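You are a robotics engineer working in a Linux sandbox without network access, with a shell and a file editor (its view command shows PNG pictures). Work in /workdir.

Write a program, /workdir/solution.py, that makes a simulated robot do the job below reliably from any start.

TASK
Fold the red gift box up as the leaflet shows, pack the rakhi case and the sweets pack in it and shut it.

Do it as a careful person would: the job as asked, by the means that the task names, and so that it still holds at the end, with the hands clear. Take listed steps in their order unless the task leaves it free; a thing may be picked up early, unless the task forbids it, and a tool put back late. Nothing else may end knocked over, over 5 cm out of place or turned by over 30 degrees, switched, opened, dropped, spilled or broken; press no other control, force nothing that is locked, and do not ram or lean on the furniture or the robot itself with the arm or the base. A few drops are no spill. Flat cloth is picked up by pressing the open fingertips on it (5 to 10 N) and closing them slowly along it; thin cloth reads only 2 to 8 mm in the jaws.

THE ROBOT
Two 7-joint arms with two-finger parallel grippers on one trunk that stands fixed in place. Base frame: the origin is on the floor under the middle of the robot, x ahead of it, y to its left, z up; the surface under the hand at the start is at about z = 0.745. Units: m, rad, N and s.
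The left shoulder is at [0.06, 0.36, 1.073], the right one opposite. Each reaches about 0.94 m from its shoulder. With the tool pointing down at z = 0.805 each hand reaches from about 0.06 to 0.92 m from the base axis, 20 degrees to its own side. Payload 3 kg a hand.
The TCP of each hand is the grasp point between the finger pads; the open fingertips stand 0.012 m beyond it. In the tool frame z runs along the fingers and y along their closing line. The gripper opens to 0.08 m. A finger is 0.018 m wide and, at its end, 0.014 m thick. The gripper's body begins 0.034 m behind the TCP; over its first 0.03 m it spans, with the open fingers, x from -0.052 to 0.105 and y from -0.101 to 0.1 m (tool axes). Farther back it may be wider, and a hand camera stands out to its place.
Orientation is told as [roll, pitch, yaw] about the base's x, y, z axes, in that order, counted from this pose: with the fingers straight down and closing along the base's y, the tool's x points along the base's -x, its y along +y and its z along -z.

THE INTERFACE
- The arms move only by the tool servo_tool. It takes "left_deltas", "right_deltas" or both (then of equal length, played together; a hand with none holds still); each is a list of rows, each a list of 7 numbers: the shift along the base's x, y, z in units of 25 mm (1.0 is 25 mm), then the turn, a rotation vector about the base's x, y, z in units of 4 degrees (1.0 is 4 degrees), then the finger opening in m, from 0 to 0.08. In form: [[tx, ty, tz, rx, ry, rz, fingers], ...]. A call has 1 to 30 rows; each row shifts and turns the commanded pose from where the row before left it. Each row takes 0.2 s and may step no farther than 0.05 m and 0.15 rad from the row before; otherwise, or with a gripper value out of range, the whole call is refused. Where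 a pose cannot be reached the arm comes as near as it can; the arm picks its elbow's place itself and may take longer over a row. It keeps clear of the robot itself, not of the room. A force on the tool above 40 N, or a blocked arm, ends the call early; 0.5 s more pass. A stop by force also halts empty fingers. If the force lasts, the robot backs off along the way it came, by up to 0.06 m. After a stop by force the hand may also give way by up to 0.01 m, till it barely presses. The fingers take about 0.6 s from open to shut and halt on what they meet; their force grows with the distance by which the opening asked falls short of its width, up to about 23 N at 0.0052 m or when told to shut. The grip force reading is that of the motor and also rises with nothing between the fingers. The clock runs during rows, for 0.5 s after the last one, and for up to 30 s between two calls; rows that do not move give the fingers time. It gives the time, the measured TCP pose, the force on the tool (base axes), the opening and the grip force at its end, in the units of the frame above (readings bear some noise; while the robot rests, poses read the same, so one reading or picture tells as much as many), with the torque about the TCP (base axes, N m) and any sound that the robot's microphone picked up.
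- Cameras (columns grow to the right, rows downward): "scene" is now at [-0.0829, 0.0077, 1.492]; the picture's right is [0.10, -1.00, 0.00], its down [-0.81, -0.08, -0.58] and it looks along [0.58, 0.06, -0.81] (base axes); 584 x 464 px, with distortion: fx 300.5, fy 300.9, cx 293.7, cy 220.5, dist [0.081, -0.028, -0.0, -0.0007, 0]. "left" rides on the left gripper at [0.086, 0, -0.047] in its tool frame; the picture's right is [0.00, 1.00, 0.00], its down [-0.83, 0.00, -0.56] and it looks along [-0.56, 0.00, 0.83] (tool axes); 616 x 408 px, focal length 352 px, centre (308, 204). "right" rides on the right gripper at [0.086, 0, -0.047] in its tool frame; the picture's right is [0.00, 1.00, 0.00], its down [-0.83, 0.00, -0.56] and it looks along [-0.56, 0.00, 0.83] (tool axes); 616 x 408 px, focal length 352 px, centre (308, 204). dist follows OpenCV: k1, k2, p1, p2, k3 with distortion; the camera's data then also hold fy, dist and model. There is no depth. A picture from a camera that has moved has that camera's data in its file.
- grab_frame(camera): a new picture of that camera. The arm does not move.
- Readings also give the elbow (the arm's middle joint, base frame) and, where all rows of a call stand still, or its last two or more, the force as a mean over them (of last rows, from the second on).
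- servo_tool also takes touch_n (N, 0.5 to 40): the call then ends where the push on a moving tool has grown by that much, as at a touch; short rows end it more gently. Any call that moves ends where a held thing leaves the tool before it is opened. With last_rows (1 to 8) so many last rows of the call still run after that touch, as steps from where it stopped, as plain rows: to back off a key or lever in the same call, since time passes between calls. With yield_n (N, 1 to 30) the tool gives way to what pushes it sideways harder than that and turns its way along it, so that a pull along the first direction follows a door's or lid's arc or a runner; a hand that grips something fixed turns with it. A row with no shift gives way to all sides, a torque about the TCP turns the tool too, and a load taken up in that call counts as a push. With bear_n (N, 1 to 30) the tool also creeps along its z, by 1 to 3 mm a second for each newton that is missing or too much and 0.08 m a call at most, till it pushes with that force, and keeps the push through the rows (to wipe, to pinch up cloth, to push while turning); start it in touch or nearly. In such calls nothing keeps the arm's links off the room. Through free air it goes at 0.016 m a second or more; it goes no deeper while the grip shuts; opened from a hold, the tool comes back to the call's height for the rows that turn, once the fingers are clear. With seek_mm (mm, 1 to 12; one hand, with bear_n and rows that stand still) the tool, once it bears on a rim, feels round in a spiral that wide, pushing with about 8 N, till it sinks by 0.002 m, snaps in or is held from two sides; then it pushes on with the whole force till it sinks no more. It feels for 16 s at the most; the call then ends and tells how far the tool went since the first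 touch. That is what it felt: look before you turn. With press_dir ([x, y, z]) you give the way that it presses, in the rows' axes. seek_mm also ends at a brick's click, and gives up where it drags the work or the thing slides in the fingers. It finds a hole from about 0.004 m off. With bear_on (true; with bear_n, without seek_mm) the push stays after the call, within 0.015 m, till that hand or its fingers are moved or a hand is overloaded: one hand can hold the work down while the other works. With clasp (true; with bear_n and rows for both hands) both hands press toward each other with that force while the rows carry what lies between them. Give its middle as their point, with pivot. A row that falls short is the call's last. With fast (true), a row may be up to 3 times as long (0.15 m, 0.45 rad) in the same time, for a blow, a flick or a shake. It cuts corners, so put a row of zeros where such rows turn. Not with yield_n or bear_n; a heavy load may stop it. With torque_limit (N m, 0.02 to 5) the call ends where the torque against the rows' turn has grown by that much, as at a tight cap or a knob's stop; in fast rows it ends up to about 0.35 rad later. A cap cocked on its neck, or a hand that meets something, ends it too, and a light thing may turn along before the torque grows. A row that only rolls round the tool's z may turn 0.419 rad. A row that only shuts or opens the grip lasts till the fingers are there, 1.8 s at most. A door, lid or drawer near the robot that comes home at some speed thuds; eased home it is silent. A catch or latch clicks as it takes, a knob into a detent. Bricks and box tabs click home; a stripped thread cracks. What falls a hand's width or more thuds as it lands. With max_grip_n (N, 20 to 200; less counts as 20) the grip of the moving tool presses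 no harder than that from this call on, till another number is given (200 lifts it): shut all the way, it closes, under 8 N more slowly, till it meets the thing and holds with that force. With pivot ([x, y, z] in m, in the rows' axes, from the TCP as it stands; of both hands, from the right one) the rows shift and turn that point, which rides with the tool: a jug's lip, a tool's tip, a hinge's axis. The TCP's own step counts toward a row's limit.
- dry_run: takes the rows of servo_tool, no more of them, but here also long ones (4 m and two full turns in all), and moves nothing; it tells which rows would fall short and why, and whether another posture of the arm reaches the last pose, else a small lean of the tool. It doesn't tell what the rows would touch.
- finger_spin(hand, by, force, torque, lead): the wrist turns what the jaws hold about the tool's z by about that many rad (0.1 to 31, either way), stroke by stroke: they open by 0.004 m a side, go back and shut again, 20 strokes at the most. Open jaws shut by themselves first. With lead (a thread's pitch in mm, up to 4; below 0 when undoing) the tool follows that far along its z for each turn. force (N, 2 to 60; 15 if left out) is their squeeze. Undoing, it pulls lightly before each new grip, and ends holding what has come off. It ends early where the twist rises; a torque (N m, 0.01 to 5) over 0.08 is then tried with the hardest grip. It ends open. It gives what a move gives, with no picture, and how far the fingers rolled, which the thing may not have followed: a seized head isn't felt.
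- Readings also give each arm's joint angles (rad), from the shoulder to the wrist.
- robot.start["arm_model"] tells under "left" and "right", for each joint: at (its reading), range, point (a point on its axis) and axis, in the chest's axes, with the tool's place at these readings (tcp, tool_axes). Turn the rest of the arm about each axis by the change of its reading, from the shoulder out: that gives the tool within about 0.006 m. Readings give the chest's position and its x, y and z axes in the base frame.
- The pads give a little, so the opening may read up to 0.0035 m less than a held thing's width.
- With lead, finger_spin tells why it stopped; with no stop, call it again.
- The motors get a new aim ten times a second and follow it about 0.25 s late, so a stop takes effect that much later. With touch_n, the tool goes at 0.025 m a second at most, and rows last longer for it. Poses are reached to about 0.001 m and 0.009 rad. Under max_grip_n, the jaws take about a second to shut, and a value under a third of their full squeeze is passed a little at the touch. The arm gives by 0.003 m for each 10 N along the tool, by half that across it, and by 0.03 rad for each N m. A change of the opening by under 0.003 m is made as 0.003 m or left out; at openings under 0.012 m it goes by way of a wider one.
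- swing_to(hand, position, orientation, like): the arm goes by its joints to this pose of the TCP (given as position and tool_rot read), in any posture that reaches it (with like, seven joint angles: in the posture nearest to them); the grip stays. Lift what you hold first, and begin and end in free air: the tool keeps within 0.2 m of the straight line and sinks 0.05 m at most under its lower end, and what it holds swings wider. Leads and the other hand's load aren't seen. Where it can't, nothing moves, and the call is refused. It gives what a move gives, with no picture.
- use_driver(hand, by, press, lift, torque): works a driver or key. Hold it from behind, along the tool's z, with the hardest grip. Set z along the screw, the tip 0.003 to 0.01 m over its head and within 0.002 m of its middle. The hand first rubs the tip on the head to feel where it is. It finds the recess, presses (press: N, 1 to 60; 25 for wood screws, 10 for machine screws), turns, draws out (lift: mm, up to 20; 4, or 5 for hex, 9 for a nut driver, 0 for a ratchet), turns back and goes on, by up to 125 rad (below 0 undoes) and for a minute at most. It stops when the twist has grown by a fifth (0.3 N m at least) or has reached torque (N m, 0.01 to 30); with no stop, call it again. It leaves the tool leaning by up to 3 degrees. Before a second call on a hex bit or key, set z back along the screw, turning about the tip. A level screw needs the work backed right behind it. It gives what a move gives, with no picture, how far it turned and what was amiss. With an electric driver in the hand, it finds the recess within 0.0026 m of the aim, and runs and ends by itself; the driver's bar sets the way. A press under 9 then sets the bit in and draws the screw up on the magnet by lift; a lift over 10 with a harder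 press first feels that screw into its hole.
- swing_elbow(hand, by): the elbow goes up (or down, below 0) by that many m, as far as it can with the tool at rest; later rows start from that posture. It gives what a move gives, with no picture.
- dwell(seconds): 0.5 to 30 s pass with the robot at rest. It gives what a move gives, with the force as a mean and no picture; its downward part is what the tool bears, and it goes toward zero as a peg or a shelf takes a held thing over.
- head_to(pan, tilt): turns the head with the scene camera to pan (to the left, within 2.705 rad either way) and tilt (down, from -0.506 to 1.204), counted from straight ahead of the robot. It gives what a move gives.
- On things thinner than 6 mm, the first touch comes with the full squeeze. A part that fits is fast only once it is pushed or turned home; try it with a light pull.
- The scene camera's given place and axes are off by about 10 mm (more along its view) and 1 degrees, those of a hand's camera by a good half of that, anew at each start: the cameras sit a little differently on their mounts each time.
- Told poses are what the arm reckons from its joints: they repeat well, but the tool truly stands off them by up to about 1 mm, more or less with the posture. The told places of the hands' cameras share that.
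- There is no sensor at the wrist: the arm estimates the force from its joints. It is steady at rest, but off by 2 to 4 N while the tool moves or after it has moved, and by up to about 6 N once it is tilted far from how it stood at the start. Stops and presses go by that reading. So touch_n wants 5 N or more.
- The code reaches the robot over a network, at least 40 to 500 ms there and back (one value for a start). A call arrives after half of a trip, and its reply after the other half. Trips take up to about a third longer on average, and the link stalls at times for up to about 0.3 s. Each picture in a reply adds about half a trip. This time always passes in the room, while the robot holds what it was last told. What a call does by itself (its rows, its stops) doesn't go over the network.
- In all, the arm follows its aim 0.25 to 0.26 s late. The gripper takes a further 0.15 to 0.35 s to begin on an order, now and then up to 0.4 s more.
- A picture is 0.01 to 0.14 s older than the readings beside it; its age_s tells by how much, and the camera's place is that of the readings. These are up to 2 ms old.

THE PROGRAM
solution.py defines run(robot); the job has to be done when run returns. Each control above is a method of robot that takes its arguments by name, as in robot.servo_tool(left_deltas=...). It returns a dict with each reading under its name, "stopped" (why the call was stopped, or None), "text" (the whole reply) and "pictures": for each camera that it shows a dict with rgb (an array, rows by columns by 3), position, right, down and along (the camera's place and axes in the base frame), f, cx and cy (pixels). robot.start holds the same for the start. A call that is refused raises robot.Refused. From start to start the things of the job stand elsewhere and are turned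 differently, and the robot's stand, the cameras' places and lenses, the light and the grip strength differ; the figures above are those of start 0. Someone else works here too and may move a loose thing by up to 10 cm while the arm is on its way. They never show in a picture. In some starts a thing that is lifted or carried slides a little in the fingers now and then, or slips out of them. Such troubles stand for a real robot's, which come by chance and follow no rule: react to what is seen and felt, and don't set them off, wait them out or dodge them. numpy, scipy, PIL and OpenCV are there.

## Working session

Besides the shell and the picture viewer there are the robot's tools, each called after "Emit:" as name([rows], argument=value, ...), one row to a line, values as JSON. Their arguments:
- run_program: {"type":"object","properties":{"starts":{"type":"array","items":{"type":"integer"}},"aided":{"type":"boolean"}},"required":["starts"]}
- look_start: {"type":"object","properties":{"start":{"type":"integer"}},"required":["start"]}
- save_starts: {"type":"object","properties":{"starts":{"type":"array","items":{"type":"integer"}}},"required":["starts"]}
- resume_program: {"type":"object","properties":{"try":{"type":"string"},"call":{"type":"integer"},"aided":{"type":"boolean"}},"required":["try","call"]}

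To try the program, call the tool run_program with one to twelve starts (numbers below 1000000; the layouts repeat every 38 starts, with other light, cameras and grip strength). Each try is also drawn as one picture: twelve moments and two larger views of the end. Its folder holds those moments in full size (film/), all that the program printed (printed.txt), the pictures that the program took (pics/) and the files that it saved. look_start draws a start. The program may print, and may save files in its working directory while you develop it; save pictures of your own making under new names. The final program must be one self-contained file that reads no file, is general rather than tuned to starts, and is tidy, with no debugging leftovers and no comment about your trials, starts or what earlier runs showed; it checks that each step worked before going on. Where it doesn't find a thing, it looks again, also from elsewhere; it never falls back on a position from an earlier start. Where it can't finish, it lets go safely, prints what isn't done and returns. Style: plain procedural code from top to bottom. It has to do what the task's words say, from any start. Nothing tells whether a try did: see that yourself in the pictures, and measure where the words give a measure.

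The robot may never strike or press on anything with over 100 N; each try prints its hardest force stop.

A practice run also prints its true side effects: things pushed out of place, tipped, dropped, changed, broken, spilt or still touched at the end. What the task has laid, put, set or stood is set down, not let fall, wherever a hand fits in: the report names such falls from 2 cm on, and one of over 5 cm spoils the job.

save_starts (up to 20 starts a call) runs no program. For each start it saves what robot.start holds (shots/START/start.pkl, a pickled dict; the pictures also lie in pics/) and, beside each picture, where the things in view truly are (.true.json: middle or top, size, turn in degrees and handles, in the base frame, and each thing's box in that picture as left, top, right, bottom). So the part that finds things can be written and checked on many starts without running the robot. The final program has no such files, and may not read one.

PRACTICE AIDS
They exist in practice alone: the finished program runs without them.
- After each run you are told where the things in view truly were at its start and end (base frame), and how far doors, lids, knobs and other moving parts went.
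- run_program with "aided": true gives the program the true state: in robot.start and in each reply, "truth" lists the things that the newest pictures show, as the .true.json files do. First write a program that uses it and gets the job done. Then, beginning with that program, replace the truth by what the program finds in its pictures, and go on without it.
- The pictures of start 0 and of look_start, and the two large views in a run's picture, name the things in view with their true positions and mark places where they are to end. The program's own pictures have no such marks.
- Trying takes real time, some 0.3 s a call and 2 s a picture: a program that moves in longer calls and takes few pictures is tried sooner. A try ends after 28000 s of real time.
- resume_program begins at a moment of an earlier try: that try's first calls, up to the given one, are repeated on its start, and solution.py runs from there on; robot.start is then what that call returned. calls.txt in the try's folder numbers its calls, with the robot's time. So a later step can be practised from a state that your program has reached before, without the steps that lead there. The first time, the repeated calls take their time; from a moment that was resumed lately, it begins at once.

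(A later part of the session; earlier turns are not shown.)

```bash
cd /workdir && cat src/a_head.py src/b_vision.py
```

```text
"""Folds the red gift box as its leaflet shows, packs the rakhi case and the sweets in it and shuts it.

Lengths are in mm and angles in degrees. The box frame has its origin on the table under the middle of
the box's floor: u to the right as seen from the front wall, v toward the lid, z up.
A pose of a hand is (place of the TCP, tool axes, finger opening), in the base frame.
"""
from contextlib import suppress
from itertools import product

import cv2
import numpy as np
from scipy.optimize import least_squares, minimize
from scipy.spatial.transform import Rotation

TABLE = 745.0
CARD = 3.0
WALL = 45.1
LID = 143.2
TIP = 12.4
FINGER_HALF_WIDTH = 9.0
FINGER_THICKNESS = 13.2
X, Y, Z = np.eye(3)
BACK_CREASE = np.array([0, 76.5, CARD / 2])
LEFT, RIGHT = -1, 1
NAME = {LEFT: "left", RIGHT: "right"}
CAMERAS = ("scene", "left", "right")

# The flat blank, panel by panel: parent, outline (anticlockwise, the crease to the parent first) and
# the outline's edges that are creases. The panels of the right half are mirrored to the left.
MIDDLE_PANELS = {
    "floor": (None, [(-81.5, -76.5), (81.5, -76.5), (81.5, 76.5), (-81.5, 76.5)], (0, 1, 2, 3)),
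    "front wall": ("floor", [(82.5, -76.5), (-82.5, -76.5), (-82.5, -121.6), (82.5, -121.6)], (0, 2)),
    "wall top": ("front wall", [(78.6, -121.6), (-78.6, -121.6), (-78.6, -128.3), (78.6, -128.3)], (0, 2)),
    "inner wall": ("wall top", [(78.6, -128.3), (-78.6, -128.3), (-75.8, -171.8), (75.8, -171.8)], (0, 2)),
    "back wall": ("floor", [(-81.3, 76.5), (81.3, 76.5), (81.3, 121.6), (-81.3, 121.6)], (0, 2)),
    "lid": ("back wall", [(-77, 121.6), (77, 121.6), (77, 264.8), (-77, 264.8)], (0, 1, 2, 3)),
    "flap": ("lid", [(-71.9, 264.8), (71.9, 264.8), (60.5, 300.4), (-60.5, 300.4)], (0,)),
}
RIGHT_PANELS = {
    "side": ("floor", [(81.5, 73), (81.5, -73), (126.5, -73), (126.5, 73)], (0, 1, 3)),
    "front ear": ("side", [(124.5, -73), (85, -73), (85, -132.4), (114.6, -132.4), (124.5, -112)], (0,)),
    "back ear": ("side", [(85, 73), (124.5, 73), (124.5, 105), (114.6, 125), (85, 125)], (0,)),
    "tab": ("inner wall", [(63, -171.8), (27, -171.8), (28, -174.7), (62, -174.7)], (0,)),
    "wing": ("lid", [(77, 257.5), (77, 127), (87, 129.8), (100.5, 143), (113.9, 167), (113.9, 243)], (0,)),
}
PANELS = {name: (parent, np.array(outline, float), creases) for name, (parent, outline, creases) in MIDDLE_PANELS.items()}
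for part, (parent, outline, creases) in RIGHT_PANELS.items():
    mirrored = [outline[(1 - i) % len(outline)] for i in range(len(outline))]
    PANELS["right " + part] = ("right side" if parent == "side" else parent, np.array(outline, float), creases)
    PANELS["left " + part] = ("left side" if parent == "side" else parent, np.array(mirrored, float) * (-1, 1),
                              tuple(-i % len(outline) for i in creases))
PACKS = {"rakhi case": (120.0, 42.0, 18.0), "sweets pack": (90.0, 50.0, 18.0)}
OWNER = {"rakhi case": LEFT, "sweets pack": RIGHT}
SEAT = {"rakhi case": -10.0, "sweets pack": 37.0}
PACK_GRIP = 6.0
POSE = {"x": 50.0, "y": 50.0, "yaw": 20.0}

TRAVEL_HEIGHT = 190.0
REACH = 785.0
STIFFNESS = 2.6
PIN_FORCE = 22.0

# Opposite notches in the blank's outline that take a fingertip each: u, v and the direction of the hand's camera.
NOTCHES = (((117, 140, 0), (-117, 140, 180)), ((117, 140, 0), (-93, -143, -90)), ((93, -143, -90), (-117, 140, 180)))
# Sweeping an ear: its angle, the angle of its side, and the fingertips' distance from its crease and their height.
EAR_SWEEP = ((-60, -20, 0, 45, 68, 105, 130, 155, 175), (78, 82, 85, 88, 88, 82, 80, 79, 79),
             (42, 48, 55, 46, 39, 26, 30, 25, 21), (20, 20, 20, 21, 24, 35, 36, 35, 35))
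# Rolling the front: v and z of the finger's leading edge, and the hand's lean; then v, z and opening of the jaws.
FRONT_ROLL = ((-190, 25, 5), (-184, 7, 5), (-175, 8, 5), (-163, 14, 7), (-155, 26, 9), (-145, 40, 12), (-130, 55, 15),
              (-112, 68, 15), (-95, 78, 15), (-75, 81, 12), (-60, 82, 9), (-44, 71, 3), (-33, 53, 0), (-33, 44, 0),
              (-35, 38, 0), (-38, 32, 0), (-41, 26, 0))
FRONT_SQUEEZE = ((-71, 8, 40), (-68, 7, 34), (-66, 7, 28), (-68, 7, 22), (-71, 7, 16), (-73, 7, 12.5))
# Rolling a front that has sprung open: v and z of the edge of the finger behind the wall, and the hand's lean.
FRONT_REROLL = ((-128, 62, 30), (-124, 30, 30), (-106, 31, 30), (-92, 37, 30), (-79, 39, 30), (-79, 37, 15), (-80, 32, 0),
                (-86, 26, 0), (-88, 16, 0))
# Bringing the lid over: the angles of the back wall and the lid, the finger's distance from their crease, and its lean.
LID_SWING = ((30, 0, 130, 30), (40, 0, 130, 30), (52, 1, 130, 30), (64, 3, 128, 30), (76, 5, 126, 32), (88, 8, 122, 36),
             (90, 18, 108, 40), (90, 28, 90, 40), (90, 36, 80, 40), (90, 46, 78, 36))

# What has been measured: the box's x, y and yaw, the angle of each crease, whether the box has rocked back onto its
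# open lid, how many tabs have clicked home, whether the front is locked, the table's edge, and the offsets of each
# camera on its mount and of its arm.
known = {}
white = {}    # each camera's colour of the pale table
aim = {}      # the pose that each hand was last told
reading = {}  # the robot's last readings


def turn(axis, angle):
    return Rotation.from_rotvec(np.radians(angle) * np.asarray(axis, float)).as_matrix()


def unit(angle):
    return np.array([np.cos(np.radians(angle)), np.sin(np.radians(angle))])


def wrapped(angle):
    return (angle + 180) % 360 - 180


# ---------------------------------------------------------------- seeing

def make_view(name, picture):
    """A picture with its colours balanced on the pale table, and how red each pixel is."""
    rgb = picture["rgb"].astype(np.float32) + 4
    if name not in white:
        pixels = rgb.reshape(-1, 3)
        pale = pixels[(pixels.min(1) > 0.65 * pixels.max(1)) & (pixels.max(1) > 70) & (pixels.max(1) < 250)]
        white[name] = np.median(pale / pale[:, 1:2], axis=0)
    rgb /= white[name]
    red, green, blue = cv2.split(rgb)
    tint = cv2.GaussianBlur(green - blue, (0, 0), 1.0)
    redness = np.maximum(red - green - 1.3 * np.abs(tint), 0)
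    return dict(picture, name=name, rgb=rgb, redness=redness, purity=cv2.GaussianBlur(redness / (red + 6), (0, 0), 0.7),
                place=1000 * np.array(picture["position"]), rows=rgb.shape[0] - (4 if name == "scene" else 80),
                axes=np.column_stack([picture["right"], picture["down"], picture["along"]]))


def snap(robot, name):
    return make_view(name, robot.grab_frame(camera=name)["pictures"][name])


def camera_pose(view, state):
    offset = np.array([state[view["name"], i] for i in range(9)])
    return view["place"] + view["axes"] @ offset[:3] + offset[6:], view["axes"] @ turn(offset[3:6], 1)


def project(view, state, points):
    place, axes = camera_pose(view, state)
    local = (points - place) @ axes
    flat = local[..., :2] / np.maximum(local[..., 2:], 1)
    if "dist" in view:
        k1, k2, p1, p2, k3 = view["dist"]
        x, y = np.moveaxis(np.clip(flat, -1.6, 1.6), -1, 0)
        r = x * x + y * y
        radial = 1 + r * (k1 + r * (k2 + r * k3))
        flat = np.stack([x * radial + 2 * p1 * x * y + p2 * (r + 2 * x * x),
                         y * radial + p1 * (r + 2 * y * y) + 2 * p2 * x * y], axis=-1)
    return flat * (view["f"], view.get("fy", view["f"])) + (view["cx"], view["cy"])


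def in_view(view, pixels):
    return (pixels > 3).all(-1) & (pixels < (view["rgb"].shape[1] - 4, view["rows"])).all(-1)


def read(image, pixels):
    pixels = pixels.astype(np.float32)
    return cv2.remap(image, pixels[..., 0], pixels[..., 1], cv2.INTER_LINEAR)


def outline_marks():
    """Points along the rims of both faces of all panels: panel, place, direction, way out, face, is it a cut edge."""
    marks = []
    for index, (parent, outline, creases) in enumerate(PANELS.values()):
        for edge, (start, end) in enumerate(zip(outline, np.roll(outline, -1, axis=0))):
            length = np.linalg.norm(end - start)
            along = (end - start) / length
            count = max(1, int(length / 6))
            for distance in (np.arange(count) + 0.5) * length / count:
                for face in (-1, 1):
                    marks.append((index, (*(start + along * distance), CARD / 2 * (1 + face)), (*along, 0),
                                  (along[1], -along[0], 0), (0, 0, face), edge not in creases))
    return [np.array(column) for column in zip(*marks)]


MARK_PANEL, MARK_PLACE, MARK_ALONG, MARK_OUT, MARK_FACE, MARK_CUT = outline_marks()


def panel_frames(state):
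    """The turn and the shift that take each panel from the flat blank to its place in the base frame."""
    frames = {}
    for name, (parent, outline, _) in PANELS.items():
        if parent is None:
            axes, rock = turn(Z, state["yaw"]), turn(X, -state["rocked"] * state["back wall"])
            frames[name] = axes @ rock, (state["x"], state["y"], TABLE) + axes @ (BACK_CREASE - rock @ BACK_CREASE)
            continue
        crease = np.append(outline[1] - outline[0], 0)
        hinge = np.append(outline[0], CARD / 2)
        fold = turn(crease / np.linalg.norm(crease), state[name])
        axes, shift = frames[parent]
        frames[name] = axes @ fold, shift + axes @ (hinge - fold @ hinge)
    return np.array([axes for axes, _ in frames.values()]), np.array([shift for _, shift in frames.values()])


def placed(frames, marks, vectors=None):
    """Marks, or vectors that belong to them, in the base frame."""
    panel = MARK_PANEL[marks]
    turned = np.einsum("nij,nj->ni", frames[0][panel], (MARK_PLACE if vectors is None else vectors)[marks])
    return turned + frames[1][panel] if vectors is None else turned


def first_hit(frames, eye, points):
    """Where the rays from the eye through the points first meet the card, as a share of the way to each point."""
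    nearest = np.full(len(points), np.inf)
    for (_, outline, _), axes, shift in zip(PANELS.values(), *frames):
        start, rays = (eye - shift) @ axes, (points - eye) @ axes
        share = ((CARD if start[2] > CARD / 2 else 0) - start[2]) / (rays[:, 2] + 1e-9)
        edges = np.roll(outline, -1, axis=0) - outline
        offsets = (start[:2] + share[:, None] * rays[:, :2])[:, None] - outline
        inside = (edges[:, 0] * offsets[..., 1] - edges[:, 1] * offsets[..., 0] > -1e-6).all(1)
        nearest = np.where(inside & (share > 0), np.minimum(nearest, share), nearest)
    return nearest


def visible_marks(view, state, parts, stripes):
    """The marks at which red has to end in this view, their pixels, and the way out of the red there.

    Red ends at the box's silhouette and, with stripes, also where a brown cut edge faces the camera."""
    frames = panel_frames(state)
    eye = camera_pose(view, state)[0]
    marks = np.flatnonzero(np.isin(MARK_PANEL, [list(PANELS).index(name) for name in parts]))
    points = placed(frames, marks)
    sight = (eye - points) / np.linalg.norm(eye - points, axis=1, keepdims=True)
    marks = marks[((placed(frames, marks, MARK_FACE) * sight).sum(1) > 0.1) & in_view(view, project(view, state, points))]
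    points, out = placed(frames, marks), placed(frames, marks, MARK_OUT)
    distance = np.linalg.norm(eye - points, axis=1)
    sight = (eye - points) / distance[:, None]
    across = np.cross(sight, placed(frames, marks, MARK_ALONG))
    across *= np.sign((across * out).sum(1, keepdims=True)) / np.linalg.norm(across, axis=1, keepdims=True)
    pixel_size = distance / view["f"]
    beside = points + across * (2 + 2 * pixel_size)[:, None]
    behind = first_hit(frames, eye, beside)
    stripe = stripes & MARK_CUT[marks] & (CARD * (out * sight).sum(1) > 1.6 * pixel_size) & (behind > 1 + 3 / distance)
    keep = (first_hit(frames, eye, points) > 1 - 1 / distance) & (np.isinf(behind) | stripe)
    pixels = project(view, state, points[keep])
    along = project(view, state, (points + placed(frames, marks, MARK_ALONG))[keep]) - pixels
    normal = along[:, ::-1] * (1, -1) / np.linalg.norm(along, axis=1, keepdims=True)
    normal *= np.sign((normal * (project(view, state, beside[keep]) - pixels)).sum(1, keepdims=True))
    return marks[keep], pixels, normal


def red_ends(view, pixels, normal, reach):
    """How far out along each normal the red ends, within reach pixels (nan where it does not)."""
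    if len(pixels) == 0:
        return np.zeros(0)
    steps = np.arange(-reach - 2.5, reach + 2.6, 0.5)
    line = pixels[:, None] + steps[:, None] * normal[:, None]
    redness, purity = read(view["redness"], line), read(view["purity"], line)
    drop = redness[:, 2:-6] + redness[:, 3:-5] - redness[:, 5:-3] - redness[:, 6:-2]
    real = (purity[:, :-8] > 0.3) & (np.minimum(purity[:, 8:], purity[:, 6:-2]) < 0.62 * purity[:, :-8])
    real &= in_view(view, line[:, 4:-4])
    peak = (real & (drop > 0))[:, 1:-1] & (drop[:, 1:-1] >= drop[:, :-2]) & (drop[:, 1:-1] > drop[:, 2:])
    steps = steps[5:-5]
    best = np.argmax(peak * drop[:, 1:-1] / (1 + (steps / reach) ** 2), axis=1)
    rows = np.arange(len(pixels))
    before, top, after = (drop[rows, best + i] for i in range(3))
    found = steps[best] + 0.25 * (before - after) / np.minimum(before - 2 * top + after, -1e-3)
    return np.where(peak[rows, best], found, np.nan)


def agreement(views, state, parts=PANELS, reach=2.0):
    """How many of the expected edge points the pictures bear out, and how many there are."""
    found = np.concatenate([red_ends(view, *visible_marks(view, state, parts, True)[1:], reach) for view in views])
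    return np.nansum(np.maximum(1 - 0.5 * (found / reach) ** 2, 0)), len(found)


def fit(views, state, free, parts=PANELS, reaches=(10, 5, 3, 2)):
    """Changes the free values (name: how far it may be off) till the model's edges lie on those in the pictures."""
    start, spread = np.array([state[key] for key in free]), np.array(list(free.values()))

    def with_change(change):
        return {**state, **dict(zip(free, start + change * spread))}

    def misses(change, matches, scale):
        trial = with_change(change)
        frames = panel_frames(trial)
        miss = np.concatenate([((project(view, trial, placed(frames, marks)) - target) * normal).sum(1)
                               for view, marks, target, normal in matches])
        return np.concatenate([0.5 * miss / np.sqrt(np.sqrt(1 + (miss / scale) ** 2)), change])

    change = np.zeros(len(free))
    for reach in reaches:
        matches = []
        for view in views:
            marks, pixels, normal = visible_marks(view, with_change(change), parts, reach <= 3)
            found = red_ends(view, pixels, normal, reach)
            ok = np.isfinite(found)
            matches.append((view, marks[ok], pixels[ok] + found[ok, None] * normal[ok], normal[ok]))
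        change = least_squares(misses, change, args=(matches, reach / 5), diff_step=None, max_nfev=8).x
    return with_change(change)


def search(views, state, parts, shift, angle):
    """The place and turn of the box, within shift and angle, at which most of it falls on red."""
    frames = panel_frames({**state, "x": 0, "y": 0, "yaw": 0})
    marks = np.flatnonzero(np.isin(MARK_PANEL, [list(PANELS).index(name) for name in parts]))[::7]
    points = placed(frames, marks) - 3 * placed(frames, marks, MARK_OUT)
    while shift > 8:
        blur = [cv2.GaussianBlur((view["purity"] > 0.3).astype(np.float32), (0, 0), shift / (60 if view["name"] == "scene" else 25) + 0.5)
                for view in views]
        steps = np.linspace(-shift, shift, 25)
        grid = np.stack(np.meshgrid(state["x"] + steps, state["y"] + steps, [0]), axis=-1).reshape(-1, 1, 3)
        best = -1, None
        for yaw in state["yaw"] + np.linspace(-angle, angle, 31 if angle > 60 else 11):
            score = sum(read(red, project(view, state, grid + points @ turn(Z, yaw).T)).mean(1) for view, red in zip(views, blur))
            if score.max() > best[0]:
                best = score.max(), {"x": grid[score.argmax(), 0, 0], "y": grid[score.argmax(), 0, 1], "yaw": wrapped(yaw)}
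        state = {**state, **best[1]}
        shift, angle = shift / 7, min(angle / 3, 14)
    return state


def with_children(*names):
    family = list(names)
    for name, (parent, _, _) in PANELS.items():
        if parent in family and name not in family:
            family.append(name)
    return family


def span(crease, low, high):
    """The shapes to try for a crease that stands somewhere between two angles."""
    return [{crease: angle} for angle in np.arange(low, high + 1, 1.0 if crease in ("back wall", "lid") else 2.5)]


def spans(parts, low, high):
    return [span(name, low, high) for name in PANELS if name.endswith(parts)]


def scan(views, state, shapes, unsure):
    """The state with that one of the shapes, refined, which the pictures bear out best, leaving unsure parts aside."""
    creases = list(shapes[0])
    parts = creases if "side" in creases[0] else [name for name in with_children(*creases) if name in creases or name not in unsure]
    shapes = [{}] + shapes
    scores = [agreement(views, {**state, **shape}, parts) for shape in shapes]
    best = shapes[int(np.argmax([found - 0.3 * expected for found, expected in scores]))]
    return fit(views, {**state, **best}, dict.fromkeys(creases, 3.0), parts, reaches=(3, 2))


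def locate(views, state, changed):
    """Fits the box's pose and angles; changed lists the shapes to try for each part that has been worked.

    Returns the share of the expected edges that are seen, and the new state."""
    if state["rocked"]:
        changed = [shapes for shapes in changed if not {"back wall", "lid"} & set(shapes[0])]
    creases = [crease for shapes in changed for crease in shapes[0]]
    free = {**POSE, "back wall": 3.0} if state["rocked"] else POSE
    state = fit(views, state, free, [name for name in PANELS if name not in with_children(*creases)], reaches=(14, 7, 3))
    for shapes in changed:
        state = scan(views, state, shapes, [name for name in creases if name.endswith(("wing", "flap"))])
    bent = {name: 1.5 for name in PANELS if state[name] != 0}
    state = fit(views, state, {**POSE, **bent}, reaches=(3, 2))
    found, expected = agreement(views, state)
    return found / max(expected, 90), state


def mount_errors(*cameras):
    """How far each camera may be shifted and turned on its mount, and how far its arm may stand off its readings."""
    return {(camera, i): (6.0, 0.6, 1.0)[i // 3] * (2 if camera == "scene" else 1) for camera in cameras for i in range(9)}


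def find_blank(view):
    """The flat blank's rough pose in the head's picture, or None. Its ends look much alike, so both are tried."""
    first = search([view], {**known, "x": 520.0, "y": 0.0, "yaw": 0.0}, PANELS, 320, 180)
    lid_end = 126 * unit(first["yaw"] + 90)
    second = {**first, "x": first["x"] + lid_end[0], "y": first["y"] + lid_end[1], "yaw": wrapped(first["yaw"] + 180)}
    fits = [fit([view], search([view], state, PANELS, 50, 14), {**POSE, **mount_errors("scene")}, reaches=(6, 4, 3, 2))
            for state in (first, second)]
    scores = [agreement([view], state, reach=1.5) for state in fits]
    best = int(scores[1][0] > scores[0][0])
    return fits[best] if scores[best][0] > max(0.6 * scores[best][1], 80) else None


def find_table_edge(view):
    """The x of the table's near edge: the farthest sharp line that runs across in front of the robot."""
    xs, ys = np.arange(150, 470, 2.0), np.arange(-380, 380, 8.0)
    shade = np.log(view["rgb"][..., 1])
    strength = np.zeros(len(xs) - 3)
    for slope in np.linspace(-0.06, 0.06, 25):
        points = np.stack(np.broadcast_arrays(xs[:, None] + slope * ys, ys, TABLE), axis=-1)
        strip = read(shade, project(view, known, points))
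        strength = np.maximum(strength, np.percentile(np.abs(strip[3:] - strip[:-3]), 40, axis=1))
    lines = np.flatnonzero(strength > 0.07)
    if len(lines) == 0:
        return None
    near = max(lines[-1] - 4, 0)
    return xs[near + np.argmax(strength[near:])] + 3


def on_plane(view, pixels, height):
    """Where the rays through these pixels meet the level plane at this height over the table."""
    flat = (np.array(pixels, float) - (view["cx"], view["cy"])) / (view["f"], view.get("fy", view["f"]))
    if "dist" in view:
        flat = cv2.undistortPoints(flat[:, None], np.eye(3), np.array(view["dist"]))[:, 0]
    place, axes = camera_pose(view, known)
    rays = np.column_stack([flat, np.ones(len(flat))]) @ axes.T
    return place + rays * (TABLE + height - place[2]) / rays[:, 2:]


def pack_outlines(view, name):
    """The outlines of the largest patches that have this pack's colour."""
    red, green, blue = cv2.split(np.log(cv2.GaussianBlur(view["rgb"], (0, 0), 0.6)))
    tint = np.minimum((blue - green) / 0.27, (red - green) / 0.15) if name == "rakhi case" else \
        np.minimum((green - red) / 0.25, (green - blue) / 0.1)
    glare = green > np.percentile(green, 50) - 0.35
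    colour = cv2.morphologyEx(((tint > 1) | (glare & (tint > 0.35))).astype(np.uint8), cv2.MORPH_CLOSE, np.ones((5, 5), np.uint8))
    blobs = sorted(cv2.findContours(colour, cv2.RETR_EXTERNAL, cv2.CHAIN_APPROX_SIMPLE)[0], key=cv2.contourArea, reverse=True)
    rim = 0.5 * np.array([(1, 0), (-1, 0), (0, 1), (0, -1)])
    return [cv2.convexHull((blob.reshape(-1, 1, 2) + rim).reshape(-1, 2).astype(np.float32))
            for blob in blobs[:3] if cv2.contourArea(blob) >= 40]


def pack_misfit(view, name, seen, x, y, direction, height, slope=0):
    """How badly a pack with its middle at this place and height covers the outline seen, from 0 to 1."""
    corners = np.array(list(product((-0.5, 0.5), repeat=3))) * PACKS[name]
    pixels = project(view, known, corners @ (turn(Z, direction) @ turn(Y, slope)).T + (x, y, TABLE + height))
    hull = cv2.convexHull(pixels.astype(np.float32))
    common = cv2.intersectConvexConvex(hull, seen)[0]
    return 1 - common / (cv2.contourArea(hull) + cv2.contourArea(seen) - common)


def least(cost, guesses):
    """Goes downhill from the best of the guesses."""
    guess = np.array(min(guesses, key=cost), float)
    return minimize(cost, guess, method="Nelder-Mead",
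                    options={"initial_simplex": guess + 4 * np.eye(len(guess) + 1)[:, 1:], "xatol": 0.05})


def patch_middle(view, seen, height):
    return cv2.minAreaRect(on_plane(view, seen[:, 0], height)[:, :2].astype(np.float32))[0]


def find_pack(view, name, base=0.0):
    """x, y and the direction of the long side of a pack that lies flat at this height, or None."""
    height = base + PACKS[name][2] / 2
    for seen in pack_outlines(view, name):
        middle = patch_middle(view, seen, height)
        best = least(lambda place: pack_misfit(view, name, seen, *place, height), [(*middle, angle) for angle in range(0, 180, 6)])
        if best.fun < (0.45 if view["name"] == "scene" else 0.2):
            return best.x
    return None


def find_leaning_pack(views, name):
    """x, y, direction, height of the middle and slope of a pack that several views show, or None."""
    outlines = [pack_outlines(view, name) for view in views]
    if not all(outlines):
        return None

    def misfit(place):
        return np.mean([pack_misfit(view, name, seen[0], *place) for view, seen in zip(views, outlines)])

    best = least(misfit, [(*patch_middle(views[0], outlines[0][0], height), angle, height, slope)
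                          for height in (12, 25, 38, 50) for angle in range(0, 180, 10) for slope in (-40, -20, 0, 20, 40)])
    best = least(misfit, [best.x])
    return best.x if best.fun < 0.3 else None
```

View /workdir/runs/093_start35/film.png

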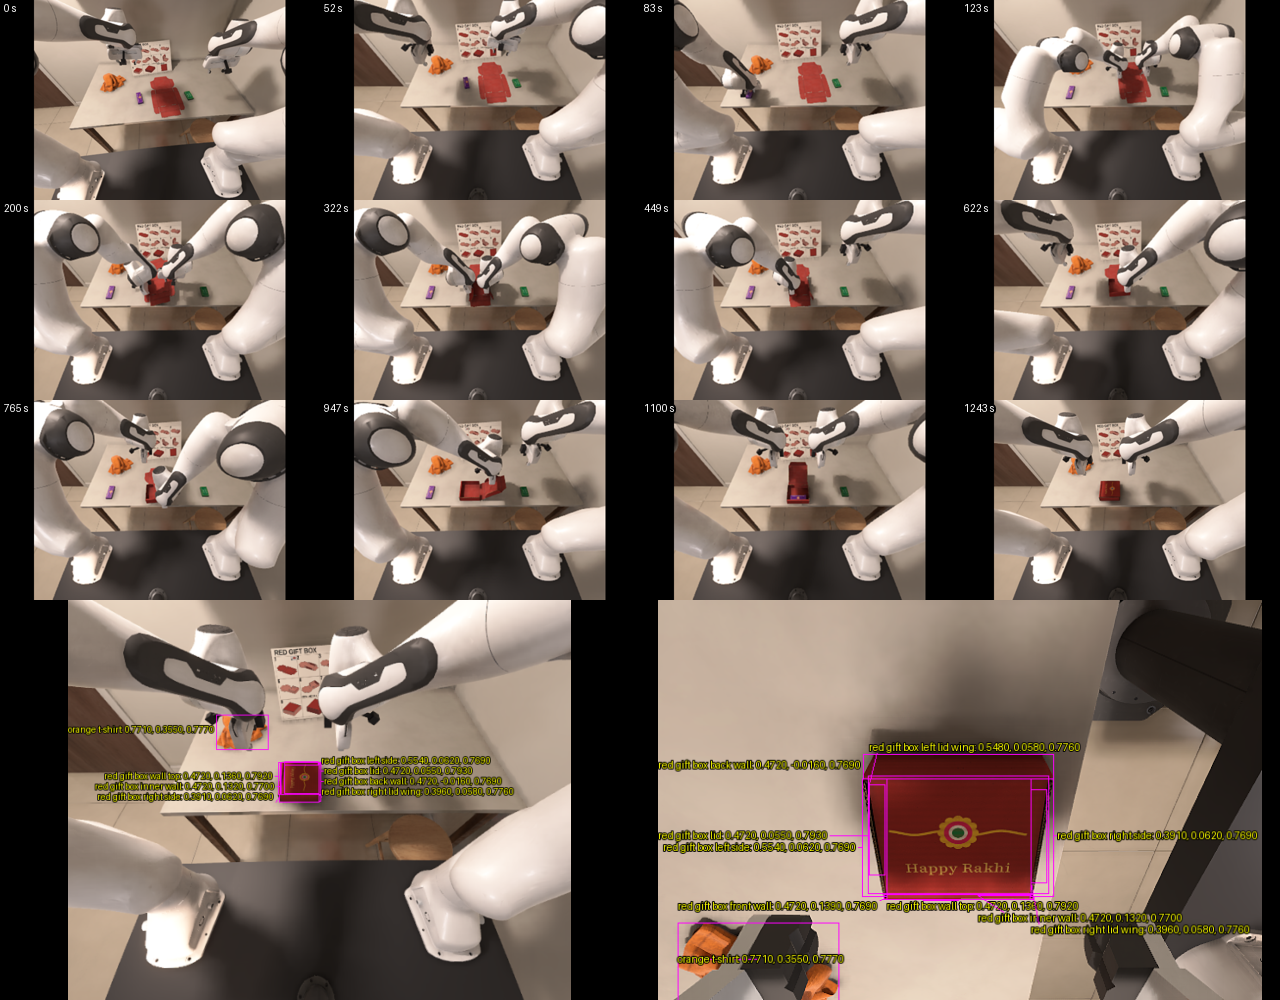

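```bash
cd /workdir && cat src/c_motion.py src/e_run.py
```

```text
# ---------------------------------------------------------------- moving

def in_base(u, v, z):
    return turn(Z, known["yaw"]) @ (u, v, z) + (known["x"], known["y"], TABLE)


def in_box(point):
    return (point - (known["x"], known["y"], TABLE)) @ turn(Z, known["yaw"])


def upright(camera):
    """Tool axes with the fingers straight down and the hand's camera standing out in this direction."""
    return turn(Z, camera) @ np.diag([1.0, -1.0, -1.0])


def over(x, y, z, camera, opening=80):
    """The pose with the fingertips at height z over this place on the table."""
    return np.array([x, y, TABLE + z + TIP]), upright(camera), opening


def pose(u, v, z, camera, opening=0, toward=0, lean=0, edge=0):
    """The pose with the fingertips at this point of the box frame and the hand's top leaning toward a direction.

    The point meant lies on the fingertips' end face, by edge from their middle in that direction."""
    direction = np.append(unit(known["yaw"] + toward), 0)
    tilt = turn(np.cross(Z, direction), lean)
    axes = tilt @ upright(known["yaw"] + camera)
    return in_base(u, v, z) - edge * tilt @ direction - TIP * axes[:, 2], axes, opening


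def shifted(start, u=0, v=0, z=0, opening=None):
    return start[0] + turn(Z, known["yaw"]) @ (u, v, z), start[1], start[2] if opening is None else opening


def swung(start, point, toward, angle):
    """The pose after tipping toward a direction about a level axis through this point of the box frame."""
    tilt, centre = turn(np.cross(Z, np.append(unit(known["yaw"] + toward), 0)), angle), in_base(*point)
    return centre + tilt @ (start[0] - centre), tilt @ start[1], start[2]


def outward(hand):
    """The direction in the box frame that points to this hand's own side while the lid lies away from the robot."""
    return 90 - 90 * hand


def arm_offset(hand):
    return np.array([known[NAME[hand], i] for i in (6, 7, 8)])


def measured(hand):
    axes = Rotation.from_euler("xyz", reading[NAME[hand] + "_tool_rot"]).as_matrix() @ upright(180)
    return 1000 * np.array(reading[NAME[hand] + "_position"]) + arm_offset(hand), axes


def width(hand):
    return float(np.clip(1000 * reading[NAME[hand] + "_gripper_width"], 0, 80))


def move(robot, paths, step=40, swing=8, rest=0, touch=None, loose=False):
    """Takes the hands together through their poses, at step mm and swing degrees a row, and holds for rest rows.

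    Returns whether a touch of so many newtons ended the move or, with loose, a thing that gave way in the jaws.
    Any other stop is an error."""
    rows, now = {hand: [] for hand in paths}, {hand: aim[hand] for hand in paths}
    for index in range(max(map(len, paths.values()))):
        goals = {hand: path[min(index, len(path) - 1)] for hand, path in paths.items()}
        shifts = {hand: goals[hand][0] - now[hand][0] for hand in paths}
        turns = {hand: Rotation.from_matrix(goals[hand][1] @ now[hand][1].T).as_rotvec(degrees=True) for hand in paths}
        count = max(1, *(int(np.ceil(max(np.linalg.norm(shifts[hand]) / step, np.linalg.norm(turns[hand]) / swing))) for hand in paths))
        for hand in paths:
            rows[hand] += [[*(shifts[hand] / count / 25).tolist(), *(turns[hand] / count / 4).tolist(), goals[hand][2] / 1000]] * count
        now = goals
    for hand in paths:
        rows[hand] += [[0.0] * 6 + rows[hand][-1][6:]] * rest
    options = {} if touch is None else {"touch_n": touch}
    for first in range(0, max(map(len, rows.values())), 30):
        reading.update(robot.servo_tool(**{NAME[hand] + "_deltas": rows[hand][first:first + 30] for hand in paths}, **options))
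        known["clicks"] += reading["text"].count("click")
        stop = reading["stopped"] or ""
        if stop or "out of reach" in reading["text"]:
            for hand in aim if stop else paths:
                aim[hand] = (*measured(hand), rows[hand][min(first + 29, len(rows[hand]) - 1)][6] * 1000 if hand in paths else aim[hand][2])
            if "as was asked" in stop or (loose and "left the tool" in stop):
                return True
            if "left the tool" in stop and not any(NAME[hand] + " hand" in stop or len(paths[hand]) > 1 for hand in paths):
                return move(robot, paths, step, swing, rest, touch)
            raise RuntimeError(stop or "a hand could not reach its place")
    aim.update(now)
    return False


def glide(robot, paths, step=20):
    """Moves through free air and takes the hands' readings as their new aim, so that small errors do not add up."""
    move(robot, paths, step=step)
    for hand in paths:
        aim[hand] = (*measured(hand), aim[hand][2])


def wait(robot, seconds):
    reading.update(robot.dwell(seconds=seconds))


def jaws(robot, hand, opening):
    move(robot, {hand: [shifted(aim[hand], opening=opening)]}, rest=3, loose=True)


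def wrist_turn(hand, axes):
    """The camera's direction, counted so that the wrist can go straight from one such value to another."""
    middle = 180 + 70 * hand
    return middle + wrapped(np.degrees(np.arctan2(axes[1, 0], axes[0, 0])) - middle)


def from_shoulder(hand, place):
    return place[:2] - (60, -360 * hand)


def raised(hand, start):
    """The pose at a safe height over this one, drawn in if the arm does not reach there."""
    out = from_shoulder(hand, start[0])
    place = start[0][:2] - out * max(1 - REACH / np.linalg.norm(out), 0)
    return np.append(place, max(start[0][2], TABLE + TRAVEL_HEIGHT + TIP)), *start[1:]


def travel(robot, goals):
    """Takes the hands straight up, across at a safe height and down to their goals."""
    paths = {}
    for hand, goal in goals.items():
        start = aim[hand]
        high = raised(hand, start), raised(hand, goal)
        halfway = (high[0][0] + high[1][0]) / 2, upright((wrist_turn(hand, start[1]) + wrist_turn(hand, goal[1])) / 2), goal[2]
        paths[hand] = [high[0], halfway, high[1], goal]
    glide(robot, paths, step=45)
    for hand, goal in goals.items():
        if goal[0][2] > TABLE + 240:
            settle_elbow(robot, hand)


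def settle_elbow(robot, hand):
    """Brings a wandering elbow back over the line from shoulder to hand, away from the walls."""
    joints = reading[NAME[hand] + "_joint angles"]
    if abs(joints[2]) > 0.35:
        place, axes, _ = aim[hand]
        with suppress(robot.Refused):
            reading.update(robot.swing_to(hand=NAME[hand], position=((place - arm_offset(hand)) / 1000).tolist(),
                                          orientation=Rotation.from_matrix(axes @ upright(180).T).as_euler("xyz").tolist(),
                                          like=[joints[0] + joints[2], joints[1], 0, joints[3], 0, joints[5], joints[6]]))
            aim[hand] = (*measured(hand), aim[hand][2])


def aside(hand):
    return over(500, -300 * hand, 290, 180 + 90 * hand)


def lookout(hand, v):
    """Where this hand's camera sees the box from its own side, with this part of the box in the middle."""
    x, y, _ = in_base(0, v, 0)
    return over(min(x, 640), y - 140 * hand, 240, 180 + 90 * hand)


def press(robot, hand, force):
    """From a light touch, presses down till the hand bears this force. The arm gives forward, which is allowed for."""
    for share in (0.7, 1):
        depth = share * (force - max(reading[NAME[hand] + "_force"][2], 0)) / STIFFNESS
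        move(robot, {hand: [(aim[hand][0] - (0.3 * depth, 0, depth), *aim[hand][1:])]}, step=3, rest=2)


def lift_off(robot, hand):
    """Takes the load off a pressing hand slowly and raises it clear of the box."""
    start = measured(hand)[0], *aim[hand][1:]
    move(robot, {hand: [shifted(start, z=8)]}, step=4)
    move(robot, {hand: [shifted(start, z=max(TABLE + TRAVEL_HEIGHT - start[0][2], 10))]}, step=25)


def let_go(robot):
    """Opens what is gripped and takes both hands up and to their sides."""
    for hand in NAME:
        aim[hand] = (*measured(hand), 80 * (width(hand) > 2))
    with suppress(RuntimeError):
        move(robot, {hand: [aim[hand]] for hand in NAME}, rest=3, loose=True)
        move(robot, {hand: [shifted(aim[hand], z=25)] for hand in NAME}, step=6)
    travel(robot, {hand: aside(hand) for hand in NAME})


# ---------------------------------------------------------------- keeping track of the box

def survey(robot, *changed, v=None):
    """Measures the box with the hands' cameras. If it is not where it was, the head's camera looks for it."""
    v = (100 if known["locked"] else 50) if v is None else v
    rests = (known["rocked"], 1 - known["rocked"]) if known["back wall"] > 15 else (0,)
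    for attempt in range(3):
        travel(robot, {hand: lookout(hand, v) for hand in NAME})
        views = [snap(robot, name) for name in NAME.values()]
        fits = []
        for shifted_away, rocked in product((False, True), rests):
            state = {**known, "rocked": rocked}
            fits.append(locate(views, search(views, state, PANELS, 50, 14) if shifted_away else state, changed))
            if fits[-1][0] > 0.8:
                break
        share, state = max(fits, key=lambda found: found[0])
        if share > (0.72, 0.65, 0.55)[attempt]:
            known.update(state)
            return
        travel(robot, {hand: aside(hand) for hand in NAME})
        known.update(search([snap(robot, camera) for camera in CAMERAS], known, PANELS, 150, 40 + 70 * attempt))
    raise RuntimeError("the box does not look as it should")


def glance(robot, hand):
    """Refines the box's pose from where this hand hovers, and makes sure that the box is still there."""
    views = [snap(robot, NAME[hand])]
    state = fit(views, known, {"x": 1.5, "y": 1.5, "yaw": 0.4}, reaches=(12, 6, 3))
    found, expected = agreement(views, state, reach=4)
    if expected >= 25:
        if found < 0.35 * expected:
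            raise RuntimeError("the box has moved")
        known.update({key: state[key] for key in POSE})


def approach(robot, hand, goal, height=90):
    """Brings the hand to this height over the pose goal and glances at the box. An idle hand makes way."""
    goals = {hand: shifted(goal, z=height)}
    if aim[-hand][0][2] > TABLE + TRAVEL_HEIGHT - 10:
        goals[-hand] = aside(-hand)
    travel(robot, goals)
    glance(robot, hand)


def pin(robot, hand, goal):
    """Holds the box down on the table with this hand's fingertips; goal() gives their pose."""
    approach(robot, hand, goal())
    glide(robot, {hand: [shifted(goal(), z=12)]})
    move(robot, {hand: [goal()]}, step=4)
    press(robot, hand, PIN_FORCE)


def slide(robot, hands, centre, goal, angle):
    """Moves hands that hold the box so that this point of it comes to goal while it turns by an angle."""
    start = in_base(*centre, 0)
    shift = np.append(goal - start[:2], 0)
    shares = np.linspace(0, 1, int(max(abs(angle) / 3, np.linalg.norm(shift) / 12)) + 2)[1:]
    move(robot, {hand: [(start + share * shift + turn(Z, share * angle) @ (aim[hand][0] - start),
                         turn(Z, share * angle) @ aim[hand][1], aim[hand][2]) for share in shares] for hand in hands}, rest=2)
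    known["yaw"] = wrapped(known["yaw"] + angle)
    known["x"], known["y"] = goal - (turn(Z, known["yaw"]) @ (*centre, 0))[:2]


def backed(goal, distance):
    return goal[0] - distance * goal[1][:, 2], *goal[1:]


def pinch(robot, hand, goal, thickness):
    """Takes a standing wall of the box between the jaws; goal() gives their pose."""
    approach(robot, hand, backed(goal(), 50), 40)
    glide(robot, {hand: [backed(goal(), 45)]})
    if move(robot, {hand: [backed(goal(), 12)]}, step=5, touch=9):
        raise RuntimeError("a finger came down on the wall")
    move(robot, {hand: [goal()]}, step=8)
    jaws(robot, hand, 0)
    if not thickness - 2.5 < width(hand) < thickness + 4:
        raise RuntimeError("the wall is not between the jaws")


def release(robot, hand):
    jaws(robot, hand, width(hand) + 16)
    move(robot, {hand: [shifted(aim[hand], z=60)]}, step=15)


def tip_box(robot, hand, hinge, toward, top):
    """Tips the gripped box about a crease whose panel stays on the table, which bends that crease, and sets it
    down again. If the other hand holds the panel, it leaves as the crease goes slack."""
    start = aim[hand]

    def swing(last, **options):
        first = np.degrees(Rotation.from_matrix(aim[hand][1] @ start[1].T).magnitude())
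        angles = np.linspace(first, last, int(abs(last - first) / 4) + 2)[1:]
        move(robot, {hand: [swung(start, hinge, toward, angle) for angle in angles]}, **options)

    with suppress(RuntimeError):
        swing(top, step=15, rest=12)
        swing(0.6 * top, step=15)
    if width(hand) < 1:
        raise RuntimeError("the box has slipped from the jaws")
    if aim[-hand][0][2] < TABLE + 50:
        lift_off(robot, -hand)
    swing(9, step=15)
    swing(0, step=4, touch=12)


# ---------------------------------------------------------------- the job

def bring_back(robot):
    """Slides a box that has been moved back to its place, in the way that its shape allows."""
    side = RIGHT if known["right side"] > known["left side"] - 15 else LEFT
    wall = NAME[side] + " side"
    if known["locked"]:
        place_box(robot, -90)
    elif known[wall] < 60:
        square_up(robot)
    else:
        pinch(robot, side, lambda: swung(pose(81.5 * side, 0, 15, 90, 30), (81.5 * side, 0, CARD / 2), outward(side), 90 - known[wall]), CARD)
        slide(robot, (side,), (0, 0), work_place(), wrapped(-90 - known["yaw"]))
        release(robot, side)
        survey(robot, span(wall, 60, 100))


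def recover(robot, step, shapes):
    """After trouble in a step: lets go, measures the box again and puts right what has been moved."""
    let_go(robot)
    if step is look_around:
        return
    survey(robot, *shapes)
    if step not in (clear_table, square_up, shut_lid) and not in_place(35, 10):
        bring_back(robot)


# Each step with the shapes in which it may leave the box if it breaks off.
STEPS = [
    ("finding the blank", look_around, []),
    ("making room", clear_table, []),
    ("laying the blank straight", square_up, []),
    ("raising the sides", raise_sides, spans("side", 0, 105) + spans("ear", -45, 10)),
    ("turning the ears in", turn_ears_in, spans("side", 60, 100) + spans("ear", -45, 115)),
    ("rolling the front wall", roll_front, [front_shapes()] + spans("side", 65, 95)),
    ("creasing the lid", crease_lid, lid_shapes() + spans(("wing", "flap"), 0, 35)),
    ("raising the back wall", raise_back, lid_shapes()),
    ("folding the wings", fold_wings, lid_shapes() + spans("wing", 0, 115)),
    ("folding the flap", fold_flap, lid_shapes() + spans("flap", 0, 115)),
    ("packing the gifts", pack_all, lid_shapes()),
    ("shutting the lid", shut_lid, [shut_shapes()]),
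]


def run(robot):
    reading.update(robot.start)
    known.update({name: 0.0 for name in PANELS}, x=0.0, y=0.0, yaw=0.0, rocked=0, clicks=0, locked=False)
    known.update({(camera, i): 0.0 for camera in CAMERAS for i in range(9)})
    for hand in NAME:
        aim[hand] = (*measured(hand), width(hand))
    for index, (what, step, shapes) in enumerate(STEPS):
        for attempt in range(4):
            try:
                if attempt:
                    recover(robot, step, shapes)
                step(robot)
                break
            except (RuntimeError, robot.Refused) as trouble:
                print(f"Trouble while {what}: {trouble}.")
        else:
            print("Not done:", ", ".join(name for name, _, _ in STEPS[index:]) + ".")
            with suppress(RuntimeError, robot.Refused):
                let_go(robot)
            return
    print("The box is folded, packed and shut.")
```

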